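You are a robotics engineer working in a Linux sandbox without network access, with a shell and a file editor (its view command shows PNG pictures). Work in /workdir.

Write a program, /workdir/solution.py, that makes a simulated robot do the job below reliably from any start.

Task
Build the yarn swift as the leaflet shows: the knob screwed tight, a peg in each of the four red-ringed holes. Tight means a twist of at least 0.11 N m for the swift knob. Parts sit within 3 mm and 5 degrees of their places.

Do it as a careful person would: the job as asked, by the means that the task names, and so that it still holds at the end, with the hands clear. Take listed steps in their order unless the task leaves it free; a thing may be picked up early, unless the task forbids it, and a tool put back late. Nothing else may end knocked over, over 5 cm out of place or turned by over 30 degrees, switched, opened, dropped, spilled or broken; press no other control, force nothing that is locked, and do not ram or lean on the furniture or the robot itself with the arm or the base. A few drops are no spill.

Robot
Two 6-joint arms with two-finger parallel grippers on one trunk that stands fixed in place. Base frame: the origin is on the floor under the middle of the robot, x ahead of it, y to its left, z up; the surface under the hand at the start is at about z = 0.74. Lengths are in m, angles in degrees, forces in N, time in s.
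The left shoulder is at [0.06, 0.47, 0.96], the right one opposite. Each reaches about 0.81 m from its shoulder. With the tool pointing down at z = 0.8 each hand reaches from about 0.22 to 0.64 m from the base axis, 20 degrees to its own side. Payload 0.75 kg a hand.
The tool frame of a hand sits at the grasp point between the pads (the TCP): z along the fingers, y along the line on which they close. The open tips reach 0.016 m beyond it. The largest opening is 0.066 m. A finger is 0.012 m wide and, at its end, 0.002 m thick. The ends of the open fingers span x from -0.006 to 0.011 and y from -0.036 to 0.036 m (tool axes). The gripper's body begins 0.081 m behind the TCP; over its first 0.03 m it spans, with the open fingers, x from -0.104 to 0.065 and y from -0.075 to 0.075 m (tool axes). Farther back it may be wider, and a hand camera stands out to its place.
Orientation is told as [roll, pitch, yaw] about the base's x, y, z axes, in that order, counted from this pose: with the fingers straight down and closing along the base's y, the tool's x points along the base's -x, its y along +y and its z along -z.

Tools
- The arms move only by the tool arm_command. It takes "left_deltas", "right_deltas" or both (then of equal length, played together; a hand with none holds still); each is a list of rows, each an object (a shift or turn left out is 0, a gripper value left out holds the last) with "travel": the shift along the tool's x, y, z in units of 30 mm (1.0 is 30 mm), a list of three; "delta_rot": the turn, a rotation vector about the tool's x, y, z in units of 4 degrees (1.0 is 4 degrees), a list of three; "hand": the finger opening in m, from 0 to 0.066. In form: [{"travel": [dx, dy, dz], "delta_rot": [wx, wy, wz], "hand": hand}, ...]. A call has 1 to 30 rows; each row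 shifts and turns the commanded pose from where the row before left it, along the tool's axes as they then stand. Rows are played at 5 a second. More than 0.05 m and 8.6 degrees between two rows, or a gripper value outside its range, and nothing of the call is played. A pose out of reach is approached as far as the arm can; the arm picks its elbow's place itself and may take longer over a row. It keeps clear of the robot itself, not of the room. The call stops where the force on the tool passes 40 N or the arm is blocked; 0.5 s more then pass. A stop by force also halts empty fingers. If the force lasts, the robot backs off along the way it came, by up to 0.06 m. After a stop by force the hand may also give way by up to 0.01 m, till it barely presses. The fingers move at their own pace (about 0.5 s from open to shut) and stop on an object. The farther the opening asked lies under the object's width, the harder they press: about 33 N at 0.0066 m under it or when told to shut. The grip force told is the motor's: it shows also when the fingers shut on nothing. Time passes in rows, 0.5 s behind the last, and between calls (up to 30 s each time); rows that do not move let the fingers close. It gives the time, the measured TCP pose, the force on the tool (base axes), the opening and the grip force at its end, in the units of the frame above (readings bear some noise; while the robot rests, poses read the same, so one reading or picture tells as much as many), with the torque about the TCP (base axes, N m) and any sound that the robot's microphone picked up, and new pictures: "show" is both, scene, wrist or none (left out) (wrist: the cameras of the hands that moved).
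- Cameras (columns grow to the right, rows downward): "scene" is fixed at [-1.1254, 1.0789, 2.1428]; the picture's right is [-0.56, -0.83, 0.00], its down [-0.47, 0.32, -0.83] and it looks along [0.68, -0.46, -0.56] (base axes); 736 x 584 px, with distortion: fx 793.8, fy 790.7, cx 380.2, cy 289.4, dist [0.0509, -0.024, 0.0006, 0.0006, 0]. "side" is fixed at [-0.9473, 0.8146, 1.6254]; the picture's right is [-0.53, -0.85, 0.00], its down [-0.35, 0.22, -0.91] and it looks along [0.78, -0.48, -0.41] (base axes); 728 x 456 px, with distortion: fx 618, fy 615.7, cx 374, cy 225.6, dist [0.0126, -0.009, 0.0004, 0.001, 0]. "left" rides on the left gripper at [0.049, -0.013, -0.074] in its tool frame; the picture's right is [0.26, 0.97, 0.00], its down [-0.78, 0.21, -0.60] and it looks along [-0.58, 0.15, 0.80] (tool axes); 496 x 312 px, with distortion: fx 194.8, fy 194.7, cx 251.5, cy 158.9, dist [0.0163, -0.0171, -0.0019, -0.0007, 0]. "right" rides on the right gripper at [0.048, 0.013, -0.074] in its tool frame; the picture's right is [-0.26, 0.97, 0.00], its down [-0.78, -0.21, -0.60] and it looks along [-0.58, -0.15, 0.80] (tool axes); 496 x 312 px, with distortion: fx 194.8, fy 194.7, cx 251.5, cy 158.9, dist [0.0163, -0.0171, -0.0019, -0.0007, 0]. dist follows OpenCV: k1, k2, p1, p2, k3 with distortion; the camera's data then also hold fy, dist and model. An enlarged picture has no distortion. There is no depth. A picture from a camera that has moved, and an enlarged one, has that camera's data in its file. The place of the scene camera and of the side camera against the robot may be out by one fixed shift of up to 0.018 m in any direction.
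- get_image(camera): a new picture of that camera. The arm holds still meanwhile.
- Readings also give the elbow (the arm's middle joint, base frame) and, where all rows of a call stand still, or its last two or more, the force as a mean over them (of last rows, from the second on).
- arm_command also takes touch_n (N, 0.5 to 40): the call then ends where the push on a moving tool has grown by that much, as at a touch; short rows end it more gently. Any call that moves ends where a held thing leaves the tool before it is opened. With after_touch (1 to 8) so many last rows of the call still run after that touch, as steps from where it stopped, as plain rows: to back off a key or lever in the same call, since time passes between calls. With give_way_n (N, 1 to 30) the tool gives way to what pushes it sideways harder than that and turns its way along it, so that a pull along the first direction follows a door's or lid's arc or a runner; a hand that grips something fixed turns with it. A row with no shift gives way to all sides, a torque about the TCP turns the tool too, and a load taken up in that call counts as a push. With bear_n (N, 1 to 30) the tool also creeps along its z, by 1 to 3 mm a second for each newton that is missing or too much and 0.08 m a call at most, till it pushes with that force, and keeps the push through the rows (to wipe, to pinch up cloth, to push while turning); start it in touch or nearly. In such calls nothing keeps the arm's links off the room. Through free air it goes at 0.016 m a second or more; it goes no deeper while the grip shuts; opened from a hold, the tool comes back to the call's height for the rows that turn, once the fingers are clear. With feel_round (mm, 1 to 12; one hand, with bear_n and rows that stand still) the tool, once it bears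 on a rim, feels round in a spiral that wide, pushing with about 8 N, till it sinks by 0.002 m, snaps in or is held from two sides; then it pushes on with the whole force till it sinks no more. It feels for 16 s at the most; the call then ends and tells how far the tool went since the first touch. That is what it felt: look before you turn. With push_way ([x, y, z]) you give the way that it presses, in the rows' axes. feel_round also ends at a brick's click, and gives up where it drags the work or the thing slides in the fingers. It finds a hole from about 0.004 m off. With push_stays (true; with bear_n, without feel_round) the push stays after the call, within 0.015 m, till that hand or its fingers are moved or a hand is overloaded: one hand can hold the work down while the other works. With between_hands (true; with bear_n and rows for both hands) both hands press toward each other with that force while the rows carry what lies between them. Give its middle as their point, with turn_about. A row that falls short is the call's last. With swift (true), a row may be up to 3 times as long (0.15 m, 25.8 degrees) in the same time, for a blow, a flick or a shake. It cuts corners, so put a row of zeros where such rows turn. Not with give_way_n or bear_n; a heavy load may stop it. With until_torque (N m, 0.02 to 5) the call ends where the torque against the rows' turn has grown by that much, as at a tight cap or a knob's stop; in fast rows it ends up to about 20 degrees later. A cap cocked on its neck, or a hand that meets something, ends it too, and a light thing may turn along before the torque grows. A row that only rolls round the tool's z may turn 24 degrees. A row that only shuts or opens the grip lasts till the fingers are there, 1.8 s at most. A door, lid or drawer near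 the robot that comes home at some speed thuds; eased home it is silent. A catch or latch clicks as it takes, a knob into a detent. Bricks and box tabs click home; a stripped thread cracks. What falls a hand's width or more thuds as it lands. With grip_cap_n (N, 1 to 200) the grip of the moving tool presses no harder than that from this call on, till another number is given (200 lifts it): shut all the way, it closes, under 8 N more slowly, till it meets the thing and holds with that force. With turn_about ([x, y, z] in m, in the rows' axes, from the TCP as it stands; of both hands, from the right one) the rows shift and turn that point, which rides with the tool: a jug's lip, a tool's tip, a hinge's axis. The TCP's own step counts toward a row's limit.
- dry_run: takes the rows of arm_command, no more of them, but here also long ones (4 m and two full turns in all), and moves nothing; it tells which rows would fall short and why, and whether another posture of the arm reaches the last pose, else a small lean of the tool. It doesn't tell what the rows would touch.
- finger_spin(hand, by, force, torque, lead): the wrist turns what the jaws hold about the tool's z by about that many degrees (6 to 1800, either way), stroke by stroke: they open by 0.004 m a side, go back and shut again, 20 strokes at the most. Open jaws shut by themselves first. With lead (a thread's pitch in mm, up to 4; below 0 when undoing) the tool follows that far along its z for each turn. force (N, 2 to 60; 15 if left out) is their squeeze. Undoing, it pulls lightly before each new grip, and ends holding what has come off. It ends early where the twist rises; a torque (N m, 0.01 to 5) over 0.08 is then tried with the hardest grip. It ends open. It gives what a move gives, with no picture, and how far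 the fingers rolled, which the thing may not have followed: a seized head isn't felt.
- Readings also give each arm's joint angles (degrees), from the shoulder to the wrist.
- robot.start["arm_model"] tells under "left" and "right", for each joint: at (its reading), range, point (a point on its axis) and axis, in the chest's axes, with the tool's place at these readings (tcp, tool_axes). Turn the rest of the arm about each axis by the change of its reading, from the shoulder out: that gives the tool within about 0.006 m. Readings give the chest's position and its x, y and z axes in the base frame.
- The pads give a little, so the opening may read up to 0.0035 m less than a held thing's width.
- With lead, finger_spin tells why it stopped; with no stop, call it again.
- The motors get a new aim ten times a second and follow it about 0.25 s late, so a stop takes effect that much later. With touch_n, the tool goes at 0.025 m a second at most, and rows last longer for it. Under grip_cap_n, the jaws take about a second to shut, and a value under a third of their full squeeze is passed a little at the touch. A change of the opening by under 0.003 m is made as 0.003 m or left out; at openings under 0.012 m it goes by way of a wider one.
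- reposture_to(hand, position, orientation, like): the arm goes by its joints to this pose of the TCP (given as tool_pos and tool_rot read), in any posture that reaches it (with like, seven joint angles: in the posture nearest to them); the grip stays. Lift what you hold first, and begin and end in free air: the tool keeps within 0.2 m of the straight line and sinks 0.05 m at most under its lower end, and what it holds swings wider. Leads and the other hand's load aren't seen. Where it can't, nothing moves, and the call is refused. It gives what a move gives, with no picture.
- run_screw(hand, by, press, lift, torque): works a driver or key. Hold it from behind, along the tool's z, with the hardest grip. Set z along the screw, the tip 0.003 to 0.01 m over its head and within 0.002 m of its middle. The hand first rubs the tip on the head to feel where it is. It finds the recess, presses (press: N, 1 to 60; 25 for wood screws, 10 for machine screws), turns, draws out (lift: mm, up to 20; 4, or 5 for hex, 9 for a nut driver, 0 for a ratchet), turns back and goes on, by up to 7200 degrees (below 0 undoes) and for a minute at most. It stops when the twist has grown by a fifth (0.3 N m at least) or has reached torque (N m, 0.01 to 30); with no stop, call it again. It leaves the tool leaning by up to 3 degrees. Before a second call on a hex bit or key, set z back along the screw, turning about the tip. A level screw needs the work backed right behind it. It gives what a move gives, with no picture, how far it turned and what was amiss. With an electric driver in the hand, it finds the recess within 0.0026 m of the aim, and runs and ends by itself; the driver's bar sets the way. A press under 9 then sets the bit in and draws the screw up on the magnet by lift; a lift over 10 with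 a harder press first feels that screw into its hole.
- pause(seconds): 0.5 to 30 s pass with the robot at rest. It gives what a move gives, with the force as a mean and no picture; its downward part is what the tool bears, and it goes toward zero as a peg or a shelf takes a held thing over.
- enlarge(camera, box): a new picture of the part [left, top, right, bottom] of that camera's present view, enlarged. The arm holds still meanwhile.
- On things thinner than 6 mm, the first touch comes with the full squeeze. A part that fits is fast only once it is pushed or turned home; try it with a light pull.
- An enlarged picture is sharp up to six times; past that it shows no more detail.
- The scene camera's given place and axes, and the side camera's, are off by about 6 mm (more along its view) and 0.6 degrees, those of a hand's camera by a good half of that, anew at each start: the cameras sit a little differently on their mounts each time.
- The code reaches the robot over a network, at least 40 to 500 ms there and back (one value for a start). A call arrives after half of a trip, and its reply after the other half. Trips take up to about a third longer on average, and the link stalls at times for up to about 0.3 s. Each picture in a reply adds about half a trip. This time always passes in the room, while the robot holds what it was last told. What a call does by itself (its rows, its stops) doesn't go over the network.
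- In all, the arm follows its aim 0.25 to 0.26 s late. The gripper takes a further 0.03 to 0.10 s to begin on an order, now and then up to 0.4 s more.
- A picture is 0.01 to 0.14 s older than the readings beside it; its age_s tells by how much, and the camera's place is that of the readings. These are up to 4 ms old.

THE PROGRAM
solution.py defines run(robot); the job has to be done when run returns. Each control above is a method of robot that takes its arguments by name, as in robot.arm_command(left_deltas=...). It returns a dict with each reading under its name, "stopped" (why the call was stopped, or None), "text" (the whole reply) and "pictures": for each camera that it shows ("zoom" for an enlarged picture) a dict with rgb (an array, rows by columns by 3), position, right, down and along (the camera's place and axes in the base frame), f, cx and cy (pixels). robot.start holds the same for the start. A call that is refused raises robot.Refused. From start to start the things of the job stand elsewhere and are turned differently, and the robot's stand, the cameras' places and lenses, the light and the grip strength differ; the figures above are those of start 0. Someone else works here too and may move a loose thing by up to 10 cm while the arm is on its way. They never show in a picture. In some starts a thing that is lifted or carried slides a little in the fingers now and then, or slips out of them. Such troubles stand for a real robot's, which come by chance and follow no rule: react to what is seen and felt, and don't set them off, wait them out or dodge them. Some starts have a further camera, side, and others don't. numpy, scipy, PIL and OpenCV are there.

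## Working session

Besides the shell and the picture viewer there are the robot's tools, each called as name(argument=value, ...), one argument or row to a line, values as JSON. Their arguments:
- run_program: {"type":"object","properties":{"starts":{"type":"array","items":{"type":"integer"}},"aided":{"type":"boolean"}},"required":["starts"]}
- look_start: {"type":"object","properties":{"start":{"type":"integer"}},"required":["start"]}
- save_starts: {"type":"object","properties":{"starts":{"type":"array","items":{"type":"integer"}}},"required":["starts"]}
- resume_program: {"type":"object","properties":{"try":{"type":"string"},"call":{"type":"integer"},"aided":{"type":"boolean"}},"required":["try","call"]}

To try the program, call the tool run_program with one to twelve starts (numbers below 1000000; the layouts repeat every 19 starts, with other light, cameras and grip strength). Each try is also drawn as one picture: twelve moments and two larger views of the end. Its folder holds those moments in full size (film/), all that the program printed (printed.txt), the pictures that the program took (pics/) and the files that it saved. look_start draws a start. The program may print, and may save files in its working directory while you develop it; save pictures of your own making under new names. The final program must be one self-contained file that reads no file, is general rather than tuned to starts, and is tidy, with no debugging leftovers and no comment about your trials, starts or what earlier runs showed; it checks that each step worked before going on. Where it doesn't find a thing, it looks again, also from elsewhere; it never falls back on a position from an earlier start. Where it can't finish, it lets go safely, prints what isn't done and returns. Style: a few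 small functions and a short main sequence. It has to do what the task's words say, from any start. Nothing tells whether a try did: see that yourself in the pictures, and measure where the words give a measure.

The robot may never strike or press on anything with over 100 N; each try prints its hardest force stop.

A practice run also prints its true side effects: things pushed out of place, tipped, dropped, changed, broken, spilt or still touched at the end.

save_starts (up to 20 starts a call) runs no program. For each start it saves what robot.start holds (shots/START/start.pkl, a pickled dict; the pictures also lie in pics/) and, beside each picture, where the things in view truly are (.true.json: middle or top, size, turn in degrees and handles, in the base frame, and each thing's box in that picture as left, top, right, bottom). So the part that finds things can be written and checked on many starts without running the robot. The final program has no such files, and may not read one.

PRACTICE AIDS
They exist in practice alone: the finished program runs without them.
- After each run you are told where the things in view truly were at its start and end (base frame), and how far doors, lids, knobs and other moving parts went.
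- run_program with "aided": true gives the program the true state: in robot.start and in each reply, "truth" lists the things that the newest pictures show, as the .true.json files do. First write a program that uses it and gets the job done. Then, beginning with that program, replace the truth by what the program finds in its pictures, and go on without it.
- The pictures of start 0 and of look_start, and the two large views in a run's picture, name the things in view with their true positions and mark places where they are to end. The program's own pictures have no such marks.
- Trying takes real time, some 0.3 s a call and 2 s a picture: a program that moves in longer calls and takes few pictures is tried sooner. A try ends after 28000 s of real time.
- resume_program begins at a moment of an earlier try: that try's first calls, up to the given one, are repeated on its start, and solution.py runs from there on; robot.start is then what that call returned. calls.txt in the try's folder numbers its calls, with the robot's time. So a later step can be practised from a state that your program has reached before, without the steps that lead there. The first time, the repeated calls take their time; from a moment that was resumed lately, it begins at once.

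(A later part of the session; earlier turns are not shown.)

View /workdir/pics/sheet.png

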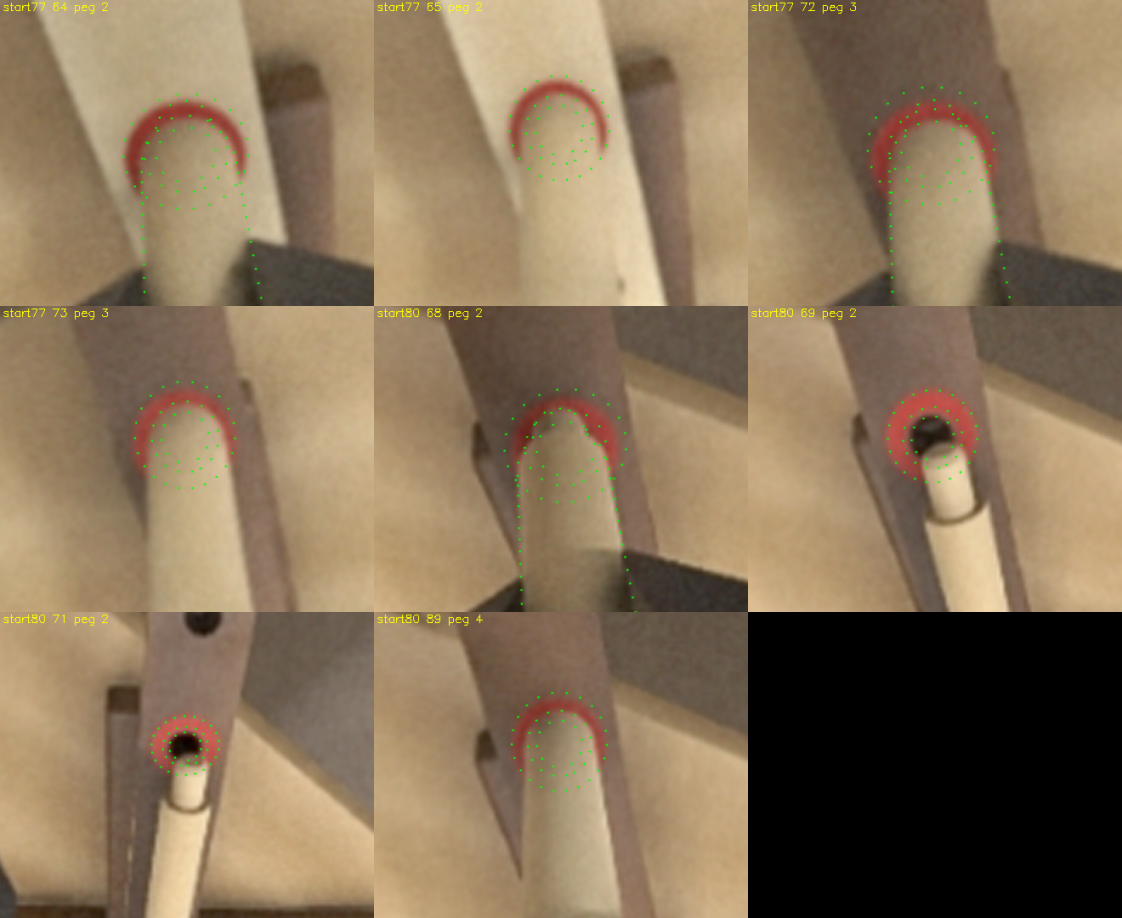

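```bash
cd /workdir && cat dev/core.py
```

```text
"""Builds the yarn swift: collar, pale arm, dark arm, knob, four pegs."""
from contextlib import suppress
from itertools import product

import cv2
import numpy as np
from scipy.optimize import least_squares
from scipy.spatial.transform import Rotation

BENCH = 0.74
DEG = np.pi / 180
OPEN = 0.066
REACH = 0.578           # shoulder to wrist, a little short of a straight arm
HAND = 0.2              # wrist to grasp point
JOINTS = [0, 1, 3, 4, 5, 6]
WIGGLE = np.sin(np.outer(np.arange(1, 25) * np.pi / 12, (2, 3, 0)))


class Trouble(Exception):
    """A step could not be done."""


# ---------------------------------------------------------------- geometry

def frame(pos=(0, 0, 0), turn=(0, 0, 0)):
    T = np.eye(4)
    T[:3, :3], T[:3, 3] = cv2.Rodrigues(np.array(turn, float))[0], pos
    return T


def upright(pos=(0, 0, 0), yaw=0.0):
    return frame(pos, (0, 0, yaw))


def pointing(pos, yaw, lean=0.0):
    """Tool pose with the fingers down, leaning towards the direction `yaw`."""
    return upright(pos, yaw) @ frame(turn=(0, -lean, 0)) @ np.diag([-1., 1, -1, 1])


def between(A, B):
    """Shift and rotation vector that take pose A to pose B, in A's axes."""
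    D = np.linalg.inv(A) @ B
    sine = (D[[2, 0, 1], [1, 2, 0]] - D[[1, 2, 0], [2, 0, 1]]) / 2
    angle = np.arctan2(np.linalg.norm(sine), (np.trace(D) - 2) / 2)
    return np.r_[D[:3, 3], sine / np.sinc(angle / np.pi)]


def place(T, points):
    return np.asarray(points) @ T[..., :3, :3].swapaxes(-1, -2) + T[..., None, :3, 3]


def unit(v):
    return v / (np.linalg.norm(v, axis=-1, keepdims=True) + 1e-12)


def heading(T):
    return np.arctan2(-T[0, 1], T[1, 1])


def wrap(angle, period=2 * np.pi):
    return (angle + period / 2) % period - period / 2


def grid(span, step, length=0.0):
    """Level shifts that cover a square of half-width `span`, drawn out along x by `length`."""
    xs, ys = (np.arange(-round(half / step), round(half / step) + 1) * step for half in (span + length, span))
    return np.array([(x, y, 0) for x in xs for y in ys])


def raised(T, height):
    return frame((0, 0, height)) @ T


def turns(T, degrees):
    return [T @ upright(yaw=angle * DEG) for angle in degrees]


def facing(T, yaw, period):
    """T turned by a whole number of periods so that it heads nearest to `yaw`."""
    return upright(T[:3, 3], yaw + wrap(heading(T) - yaw, period))


# ------------------------------------------------------------------ vision

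def ring(radius, z, x=0.0, count=48):
    a = np.arange(count) * 2 * np.pi / count
    return np.c_[x + radius * np.cos(a), radius * np.sin(a), np.full(count, z)]


def block(low, high, radius=0.0):
    """Corner points of a box with rounded edges."""
    low, high = np.array(low), np.array(high)
    signs, ball = np.array(list(product((-1, 1), repeat=3))), unit(np.array(list(product(range(3), repeat=3))[1:]))
    return np.unique((signs[:, None] * ((high - low) / 2 + radius * (ball - 1))).reshape(-1, 3), axis=0) + (low + high) / 2


def ramp(value, zero, one):
    return np.clip((value - zero) / (one - zero), 0, 1)


class Shape:
    """A part as the camera sees it: its colour, convex solids, and the rims of holes and such."""

    def __init__(self, name, tint, solids, marks=(), width=0.0, sway=0):
        self.name, self.tint, self.solids, self.marks = name, tint, solids, list(marks)
        self.width, self.sway = width, sway     # between the fingers; degrees that it may tip there

    def outline(self, eye, step, marks=True):
        """Points on the edges seen from `eye`, and the way into the material at each."""
        loops = []
        for solid in self.solids:
            ahead = unit(np.clip(eye, solid.min(axis=0), solid.max(axis=0)) - eye)
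            right = unit(np.cross(ahead, (0.3, 0.9, 0.01)))
            seen = (solid - eye) @ np.array([right, np.cross(right, ahead), ahead]).T
            loops.append(solid[cv2.convexHull(np.float32(seen[:, :2] / seen[:, 2:]), returnPoints=False)[:, 0]])
        cones = [unit(np.cross(eye - loop, np.roll(loop, -1, 0) - loop)) for loop in loops]
        points, ways = [], []
        for k, loop in enumerate(loops + marks * self.marks):
            sides = np.roll(loop, -1, 0) - loop
            ends = np.r_[0, np.cumsum(np.linalg.norm(sides, axis=1))]
            at = np.arange(step / 2, ends[-1], step)
            i = np.searchsorted(ends, at) - 1
            on = loop[i] + unit(sides[i]) * (at - ends[i])[:, None]
            bare = np.ones(len(on), bool)
            for cone in cones[:k] + cones[k + 1:] if k < len(cones) else []:
                bare &= ((on - eye) @ cone.T).min(axis=1) < 0
            points.append(on[bare])
            ways.append(unit(np.cross(eye - on, sides[i]))[bare])
        return np.vstack(points), np.vstack(ways)


def brown(light, red, blue):
    return ramp(red, 0.0, 0.08) * ramp(light, -0.1, -0.35) * ramp(light, -1.9, -1.5)


def blond(light, red, blue):
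    return ramp(blue, 0.27, 0.19) * ramp(red, 0.02, -0.04) * ramp(light, -0.15, 0.1)


def grey(light, red, blue):
    return ramp(blue, 0.14, 0.26) * ramp(red, 0.0, -0.1)


def white(light, red, blue):
    return grey(light, red, blue) * ramp(light, -0.2, 0.05)


def wood(light, red, blue):
    return 1 - grey(light, red, blue)


def black(light, red, blue):
    return -2 * light


def coal(light, red, blue):
    return ramp(red, 0.05, -0.05) * ramp(light, -0.1, -0.4)


def scarlet(light, red, blue):
    return ramp(red, 0.15, 0.45)


def turned(*profile):
    return np.vstack([ring(radius, z) for radius, z in profile])


def crossed(parts):
    return parts + [place(upright(yaw=90 * DEG), part) for part in parts]


HOLES = [ring(radius, 0.016, side * x) for side in (-1, 1)
         for radius, x in ((0.005, 0.11), (0.005, 0.15), (0.0105, 0.15), (0.005, 0.19))]
NOTCH = np.array([(0.0144, -0.014, 0.008), (0.0144, 0.014, 0.008), (0.0144, 0.014, 0.016), (0.0144, -0.014, 0.016)])
FOOT = Shape('foot', brown, crossed([block((-0.14, -0.02, 0), (0.14, 0.02, 0.022), 0.0045)]))
COLLAR = Shape('collar', white, [turned((0.018, 0), (0.018, 0.02))], [ring(0.018, 0.02), ring(0.0049, 0.02)], 0.036)
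PALE = Shape('pale arm', blond, [block((x0, -0.014, 0), (x1, 0.014, z), 0.001) for x0, x1, z in (
    (-0.22, -0.0144, 0.016), (-0.02, 0.02, 0.008), (0.0144, 0.22, 0.016))], HOLES + [ring(0.0049, 0.008), NOTCH], 0.028, 12)
DARK = Shape('dark arm', brown, [block((-0.22, -0.014, 0), (0.22, 0.014, 0.016), 0.001)], HOLES + [ring(0.0049, 0.016)], 0.028, 12)
SWIFT = Shape('swift', None, crossed(DARK.solids), crossed(HOLES))
KNOB = Shape('knob', black, [turned((0.0154, 0), (0.0154, 0.02), (0.0137, 0.022))], [], 0.032)
SEATED_PEG = Shape('peg', wood, [turned((0.008, 0.014), (0.008, 0.082), (0.0056, 0.087)),
                                 turned((0.0056, 0.087), (0.0086, 0.095), (0.0086, 0.101), (0.0036, 0.106))])
PEG = Shape('peg', None, SEATED_PEG.solids + [turned((0.0038, 0), (0.0049, 0.0012), (0.0049, 0.014))], [], 0.016)
RING = Shape('red ring', scarlet, [ring(0.0105, 0)], [ring(0.007, 0), ring(0.005, 0)])
TRAY = Shape('peg tray', grey, [block((-0.124, -0.079, 0.006), (0.124, 0.079, 0.009))])


def fingers(opening):
    """Two convex solids that enclose the fingers, in the tool's frame."""
    finger = np.array([(-0.003, 0, 0.018), (0.008, 0, 0.018), (0.008, 0.002, 0.018), (0.016, 0.05, -0.042),
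                       (0.021, 0.008, -0.06), (-0.03, 0.008, -0.06), (-0.03, 0.09, -0.06)])
    return [(finger + (0, opening / 2, 0)) * (1, side, 1) for side in (-1, 1)]


def camera_pose(picture):
    T = frame(picture['position'])
    T[:3, :3] = np.array([picture['right'], picture['down'], picture['along']]).T
    return T


class View:
    """An undistorted hand-camera picture, with the camera's and the tool's pose."""

    def __init__(self, picture, joints, tool, camera, bench=None):
        self.joints, self.tool, self.camera = joints, tool, camera
        self.lens = np.array([[picture['f'], 0, picture['cx']],
                              [0, picture.get('fy', picture['f']), picture['cy']], [0, 0, 1]])
        self.rgb = cv2.undistort(picture['rgb'], self.lens, np.array(picture.get('dist', np.zeros(5))))
        self.free = np.ones(self.rgb.shape[:2], np.uint8)
        hsv = cv2.cvtColor(self.rgb, cv2.COLOR_RGB2HSV)
        self.bench = np.median(self.rgb[(hsv[..., 1] > 50) & (hsv[..., 2] > 70)], axis=0) if bench is None else bench

    def tinted(self, tint):
        """How far each pixel has a certain colour, judged against the bench."""
        r, g, b = np.moveaxis(np.log((cv2.GaussianBlur(self.rgb, (0, 0), 0.8) + 2.0) / self.bench), 2, 0)
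        return tint(g, r - g, b - g)

    def colour(self, tint, points):
        """How far the points in view have that colour, on average."""
        values = self.sample(self.tinted(tint), self.pixels(points))
        return np.nansum(values) / max(np.isfinite(values).sum(), 1)

    def pixels(self, points):
        seen = place(np.linalg.inv(self.camera), points) @ self.lens.T
        return seen[..., :2] / np.maximum(seen[..., 2:], 1e-3)

    def hide(self, points):
        """Leaves out the part of the picture that a convex solid covers."""
        depth = place(np.linalg.inv(self.camera), points)[:, 2:] - 0.005
        ahead = depth[:, 0] > 0
        if ahead.any():
            share = depth[ahead, None] / (depth[ahead, None] - depth[~ahead])
            cuts = points[ahead, None] * (1 - share) + points[~ahead] * share
            seen = self.pixels(np.vstack([points[ahead], *cuts]))
            cv2.fillConvexPoly(self.free, cv2.convexHull(seen.astype(np.int32)), 0)

    def hide_part(self, shape, T, margin):
        for solid in shape.solids:
            self.hide(place(T, solid + margin * np.sign(solid - solid.mean(axis=0))))

    def sample(self, image, pixels):
        """The image at these pixels; nan where it is hidden or outside."""
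        image = np.where(self.free[..., None], np.atleast_3d(image), np.nan).astype(np.float32)
        u = pixels.reshape(len(pixels), -1, 2).astype(np.float32)
        return cv2.remap(image, u, None, cv2.INTER_LINEAR, borderValue=[np.nan] * 4).reshape(*pixels.shape[:-1], -1)

    def eye(self, T):
        return (np.linalg.inv(T) @ self.camera)[:3, 3]

    def search(self, shape, poses, shifts, step, by_colour=True):
        """Of all `poses` moved by all `shifts`, the one whose outline stands out best, and its score (0 to 1)."""
        image, best = self.tinted(shape.tint) if by_colour else np.log(self.rgb + 10.0), (-1.0, None)
        for T in poses:
            points, ways = shape.outline(self.eye(T), 2 * step, not by_colour)
            inner, outer = (self.sample(image, self.pixels(place(T, points + side * step * ways) + shifts[:, None]))
                            for side in (1, -1))
            contrast = 2 * (inner - outer)[..., 0] if by_colour else 4 * np.linalg.norm(inner - outer, axis=2)
            scores = np.nan_to_num(np.tanh(contrast)).mean(axis=1)
            if scores.max() > best[0]:
                best = (scores.max(), frame(shifts[scores.argmax()]) @ T)
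        return best

    def edges(self, shape, T, window, tint=None):
        """Outline points that have an edge within `window` pixels: point, edge pixel, edge normal."""
        eye = self.eye(T)
        points, ways = shape.outline(eye, 1.5 * np.linalg.norm(eye) / self.lens[0, 0], tint is None)
        at = self.pixels(place(T, points))
        along = unit(self.pixels(place(T, points + 1e-4 * np.cross(ways, eye - points))) - at)
        normal = along[:, ::-1] * (1, -1)
        normal *= np.sign(((self.pixels(place(T, points + 1e-4 * ways)) - at) * normal).sum(1))[:, None]
        steps = np.arange(-window - 3, window + 3.1, 0.5)
        grid = at[:, None, None] + steps[:, None, None] * normal[:, None, None] + [[-1], [0], [1]] * along[:, None, None]
        colour = np.log(self.sample(self.rgb, grid).mean(axis=2) + 10)
        slope = np.nan_to_num(np.linalg.norm(colour[:, 4:-8] - colour[:, 8:-4], axis=2))
        before, here, after = slope[:, :-2], slope[:, 1:-1], slope[:, 2:]
        strength = here * (here >= before) * (here > after) * (before * after > 0)
        if tint is not None:
            inside = self.sample(tint, grid).mean(axis=(2, 3))
            strength *= (inside[:, 13:-1] * (1 - inside[:, 1:-13]) > 0.3)
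        found = (strength.max(axis=1) > 0.06) & np.isfinite(colour[:, len(steps) // 2, 0])
        pick = np.arange(len(at)), (strength * np.exp(-(steps[7:-7] / window) ** 2)).argmax(axis=1)
        offset = steps[7:][pick[1]] + 0.25 * (before - after)[pick] / np.minimum((before - 2 * here + after)[pick], -1e-6)
        return points[found], (at + offset[:, None] * normal)[found], normal[found]

    def fit(self, shape, start, slack, windows=(6, 4, 3, 2, 2), by_colour=False):
        """Pulls the outline onto the picture's edges; `slack` is how far `start` may be out, along and about its axes.

        Returns the pose and the share of the outline in view that lies on an edge."""
        x, slack, tint = np.zeros(6), np.array(slack, float), self.tinted(shape.tint) if by_colour else None

        def misses(x):
            return ((self.pixels(place(start @ frame(x[:3], x[3:]), points)) - pixels) * normal).sum(axis=1)

        for window in windows:
            points, pixels, normal = self.edges(shape, start @ frame(x[:3], x[3:]), window, tint)
            for _ in range(4):
                miss = misses(x)
                slopes = np.array([misses(x + 1e-6 * e) - miss for e in np.eye(6)]) / 1e-6
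                weighted = slopes / (1 + (4 * miss / window) ** 2)
                x -= np.linalg.solve(weighted @ slopes.T + np.diag(slack ** -2), weighted @ miss + x / slack ** 2)
        T = start @ frame(x[:3], x[3:])
        outline = shape.outline(self.eye(T), 1.5 * np.linalg.norm(self.eye(T)) / self.lens[0, 0], not by_colour)[0]
        in_view = np.isfinite(self.sample(self.free, self.pixels(place(T, outline)))).sum()
        return T, (np.abs(misses(x)) < 0.6).sum() / max(in_view, len(outline) / 8)


# -------------------------------------------------------------------- arms

class Arm:
    """One arm. Poses are true ones: the readings corrected by the calibrated joint offsets."""

    def __init__(self, robot, side):
        self.robot, self.side, self.sign = robot, side, 1 if side == 'right' else -1
        model, chest = robot.start['arm_model'][side], np.array(robot.start['chest position'])
        self.zero = np.radians(model['at'])[JOINTS]
        self.points, self.axes = np.array(model['point'])[JOINTS] + chest, unit(np.array(model['axis'])[JOINTS])
        self.home = frame(model['tcp'] + chest, cv2.Rodrigues(np.array(model['tool_axes']).T)[0][:, 0])
        self.shoulder = self.points[1]
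        self.offsets, self.sightings = np.zeros(6), []
        self.reply, self.aim, self.bench, self.parked = robot.start, None, None, False
        self.foot = None                                # where this arm last saw the foot
        self.load = self.held = self.origin = None      # the part in the hand, its pose there, where it came from
        self.told_mount = np.linalg.inv(self.reading()) @ camera_pose(robot.start['pictures'][side])
        self.mount = self.told_mount

    def forward(self, q):
        """Tool pose at the joint angles q, and its derivative in the tool's axes."""
        T, axes, points = np.eye(4), [], []
        for axis, point, angle in zip(self.axes, self.points, q - self.zero):
            axes.append(T[:3, :3] @ axis)
            points.append(T[:3, :3] @ point + T[:3, 3])
            T = T @ frame(point, axis * angle) @ frame(-point)
        T = T @ self.home
        return T, np.c_[np.cross(axes, T[:3, 3] - points) @ T[:3, :3], axes @ T[:3, :3]].T

    def inverse(self, T):
        bearing = self.bearing(T[:3, 3] - HAND * T[:3, 2])
        q = np.array([self.sign * bearing, 0.5, 1.3, 0, 1.3, wrap(self.sign * (bearing - heading(T)))])
        for _ in range(30):
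            here, slopes = self.forward(q)
            miss = between(here, T)
            if np.abs(miss).max() < 1e-7:
                return q
            q = q + np.clip(np.linalg.solve(slopes, miss), -0.4, 0.4)
        raise Trouble(f'the {self.side} arm cannot reach {np.round(T[:3, 3], 2)}')

    def bearing(self, point):
        return np.arctan2(point[1] - self.shoulder[1], point[0] - self.shoulder[0])

    def wrist(self, T):
        """From the shoulder to the wrist, with the tool at T."""
        return T[:3, 3] - HAND * T[:3, 2] - self.shoulder

    def reaches(self, T):
        return np.linalg.norm(self.wrist(T)) < REACH

    def leaning(self, point, lean, shift=np.eye(4)):
        """The tool pose `shift` from `point`, leaning away from the shoulder by `lean` or as much more as it must."""
        poses = [pointing(point, self.bearing(point), lean + extra * DEG) @ shift for extra in range(0, 50, 3)]
        return next((T for T in poses if self.reaches(T)), poses[-1])

    def reading(self):
        roll, pitch, yaw = np.radians(self.reply[self.side + '_tool_rot'])
        return (upright(self.reply[self.side + '_tool_pos'], yaw) @ frame(turn=(0, pitch, 0))
                @ frame(turn=(roll, 0, 0)) @ pointing((0, 0, 0), 0))

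    def pose(self):
        return self.forward(self.inverse(self.reading()) + self.offsets)[0]

    def commanded(self):
        return self.forward(self.aim + self.offsets)[0]

    def push(self):
        return self.reply[self.side + '_force'][2]

    def twist(self):
        return self.reply[self.side + '_wrist_torque'][2]

    def opening(self):
        return self.reply[self.side + '_opening']

    def call(self, control, **arguments):
        """Uses one of the robot's controls and tells why it stopped, if it did."""
        try:
            self.reply, self.parked = getattr(self.robot, control)(**arguments), False
        except self.robot.Refused as refusal:
            raise Trouble(f'the {self.side} arm refused: {refusal}')
        if self.reply['stopped']:
            self.aim = self.inverse(self.reading())
        return self.reply['stopped']

    def reposture(self, q):
        """Goes to the joint angles q, which also sets the commanded pose anew."""
        T, like = self.forward(q)[0], np.zeros(7)
        like[JOINTS] = np.degrees(q)
        angles = Rotation.from_matrix((T @ pointing((0, 0, 0), 0))[:3, :3]).as_euler('xyz', degrees=True)
        if self.call('reposture_to', hand=self.side, position=T[:3, 3].tolist(),
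                     orientation=angles.tolist(), like=like.tolist()):
            raise Trouble(f'the {self.side} arm {self.reply["stopped"]}')
        self.aim = q

    def park(self):
        """Goes straight up and then off to the side."""
        if not self.parked:
            if self.aim is not None:
                self.go(self.within_reach(raised(self.commanded(), max(0.99 - self.commanded()[2, 3], 0))), hand=OPEN)
            self.reposture(self.inverse(pointing((0.3, -0.55 * self.sign, 1.02), 0)))
            self.parked = True

    def play(self, path, hand=None):
        """Commands the joint angles in `path`, one row each, and lets the arm come to rest."""
        poses = [self.forward(q)[0] for q in [self.aim, *path]]
        steps = [between(a, b) for a, b in zip(poses, poses[1:])] + [np.zeros(6)] * 2
        rows = [{'travel': (s[:3] / 0.03).tolist(), 'delta_rot': (s[3:] / (4 * DEG)).tolist()} for s in steps]
        if hand is not None:
            rows[0]['hand'] = hand
        for i in range(0, len(rows), 30):
            if self.call('arm_command', **{self.side + '_deltas': rows[i:i + 30]}):
                raise Trouble(f'the {self.side} arm {self.reply["stopped"]}')
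        self.aim = [self.aim, *path][-1]

    def roll(self, angle, pace=23, **limits):
        """Turns the last joint to `angle`, `pace` degrees a row, and tells whether something stopped it."""
        by = (angle - self.aim[5]) / DEG
        count = int(abs(by) / pace) + 1
        self.aim = np.r_[self.aim[:5], angle]
        rows = [{'delta_rot': [0, 0, by / count / 4]}] * count + [{}]
        return self.call('arm_command', **{self.side + '_deltas': rows}, **limits)

    def go(self, *goals, step=0.025, hand=None):
        """Moves through the goals on straight lines, `step` metres a row."""
        path = [self.aim]
        for goal in goals:
            q0, q1 = path[-1], self.inverse(goal) - self.offsets
            p0, p1 = self.forward(q0)[0][:3, 3], self.forward(q1)[0][:3, 3]
            turn = np.abs(q1 - q0)[[0, 3, 4, 5]].sum()
            count = int(max(np.linalg.norm(p1 - p0), 0.2 * turn) / step) + 1
            for share in np.arange(1, count + 1) / count:
                T = self.forward(q0 + share * (q1 - q0))[0]
                T[:3, 3] = p0 + share * (p1 - p0)
                path.append(self.inverse(T))
        self.play(path[1:], hand)

    def within_reach(self, T):
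        """T, drawn level towards the shoulder as far as need be."""
        wrist = self.wrist(T)
        excess = np.linalg.norm(wrist[:2]) - np.sqrt(REACH ** 2 - wrist[2] ** 2)
        return frame(-max(excess, 0) * unit(wrist * (1, 1, 0))) @ T

    def travel(self, *goals, height=0.94, hand=None):
        """Goes to the last goal by way of the others, crossing at `height` or above."""
        high = [raised(T, max(height - T[2, 3], 0)) for T in (self.commanded(), *goals)]
        self.go(*map(self.within_reach, high), goals[-1], hand=hand)

    def rise(self, height):
        """Lifts straight up, having first taken up the joints' friction, which grows with the reach."""
        T = self.reading()
        reach = np.linalg.norm(self.wrist(T)[:2])
        self.play([self.inverse(T) + np.radians([0, -4.3 * reach, -0.72, 0, 0.12, 0])])
        self.go(self.within_reach(raised(self.commanded(), height)), step=0.006)

    def lower(self, goal, held=np.eye(4), mouth=0.0, care=0.0005, wiggles=0, push=3.0, home=0.003):
        """Sinks the hand's load onto `goal`, steering by the readings, and returns the height that is left.

        It is lined up to within `care` before it passes the height `mouth`. Where it bears
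        `push` newtons while still more than `home` too high, it is wiggled, ever wider."""
        aim, free, patience = between(goal, self.commanded() @ held), [2.0], 14
        widths = [0.003 + 0.0006 * k for k in range(wiggles)]
        for _ in range(80):
            off, figure = between(goal, self.pose() @ held), np.zeros((1, 3))
            gap, miss = off[2] - mouth, np.linalg.norm(off[:2])
            blocked = gap < 0.016 and self.push() > max(np.median(free), 2) + push
            if off[2] < 0.0005 or self.push() > 16 or blocked and (off[2] < home or not widths):
                break
            if blocked:
                aim[:2] -= 0.7 * off[:2]
                figure = widths.pop(0) * WIGGLE
            elif gap > 0 and len(widths) == wiggles:
                free.append(self.push())
                aim -= off * (0.7, 0.7, 0, 0.4, 0.4, 0.5)
                if miss > care + 0.1 * max(gap - 0.003, 0) and patience:
                    patience -= 1
                    aim[:2] -= 0.0003 * unit(off[:2])
                else:
                    aim[2] -= np.clip(gap / 4, 0.002, 0.012)
            else:
                aim[2] -= 0.002
            self.play([self.inverse(goal @ frame(aim[:3] + shift, aim[3:]) @ np.linalg.inv(held)) - self.offsets
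                       for shift in figure])
        return off[2]

    def look(self):
        picture = self.robot.get_image(camera=self.side)['pictures'][self.side]
        q = self.inverse(camera_pose(picture) @ np.linalg.inv(self.told_mount))
        tool = self.forward(q + self.offsets)[0]
        view = View(picture, q, tool, tool @ self.mount, self.bench)
        self.bench = view.bench
        for finger in fingers(self.opening()):
            view.hide(place(tool, finger))
        return view

    def look_at(self, point, distance, swing=0.0, lean=0.0):
        """Brings `point` into the free upper part of the picture, and looks."""
        sight = distance * unit(np.array([-0.3, -0.1 * self.sign, 0.95])) + self.mount[:3, 3]
        T = self.leaning(point, lean, upright(yaw=swing) @ frame(-sight))
        self.travel(T, height=T[2, 3], hand=OPEN)
        return self.look()

    def calibrate(self):
        """Finds the joint offsets and the camera's mount that explain all sightings of the foot."""
        def unpack(x):
            return x[:6], self.told_mount @ frame(x[6:9], x[9:12]), upright((x[12], x[13], BENCH), x[14])

        def misses(x):
            offsets, mount, foot = unpack(x)
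            each = [between(foot, self.forward(q + offsets)[0] @ mount @ seen) for q, seen in self.sightings]
            return np.r_[(np.array(each) / [5e-4, 5e-4, 1e-3, 0.008, 0.008, 0.004]).ravel(),
                         x[:12] / ([0.04] * 3 + [0.07] * 3 + [0.005] * 3 + [0.008] * 3),
                         between(told, self.forward(first + offsets)[0])[:3] / 0.005]

        first, seen = self.sightings[0]
        told = self.forward(first)[0]
        foot = told @ self.told_mount @ seen
        solved = least_squares(misses, np.r_[np.zeros(12), foot[:2, 3], heading(foot)], loss='soft_l1', x_scale=0.01)
        if solved.cost > 50:
            raise Trouble('the sightings of the foot do not agree')
        self.offsets, self.mount, self.foot = unpack(solved.x)
```

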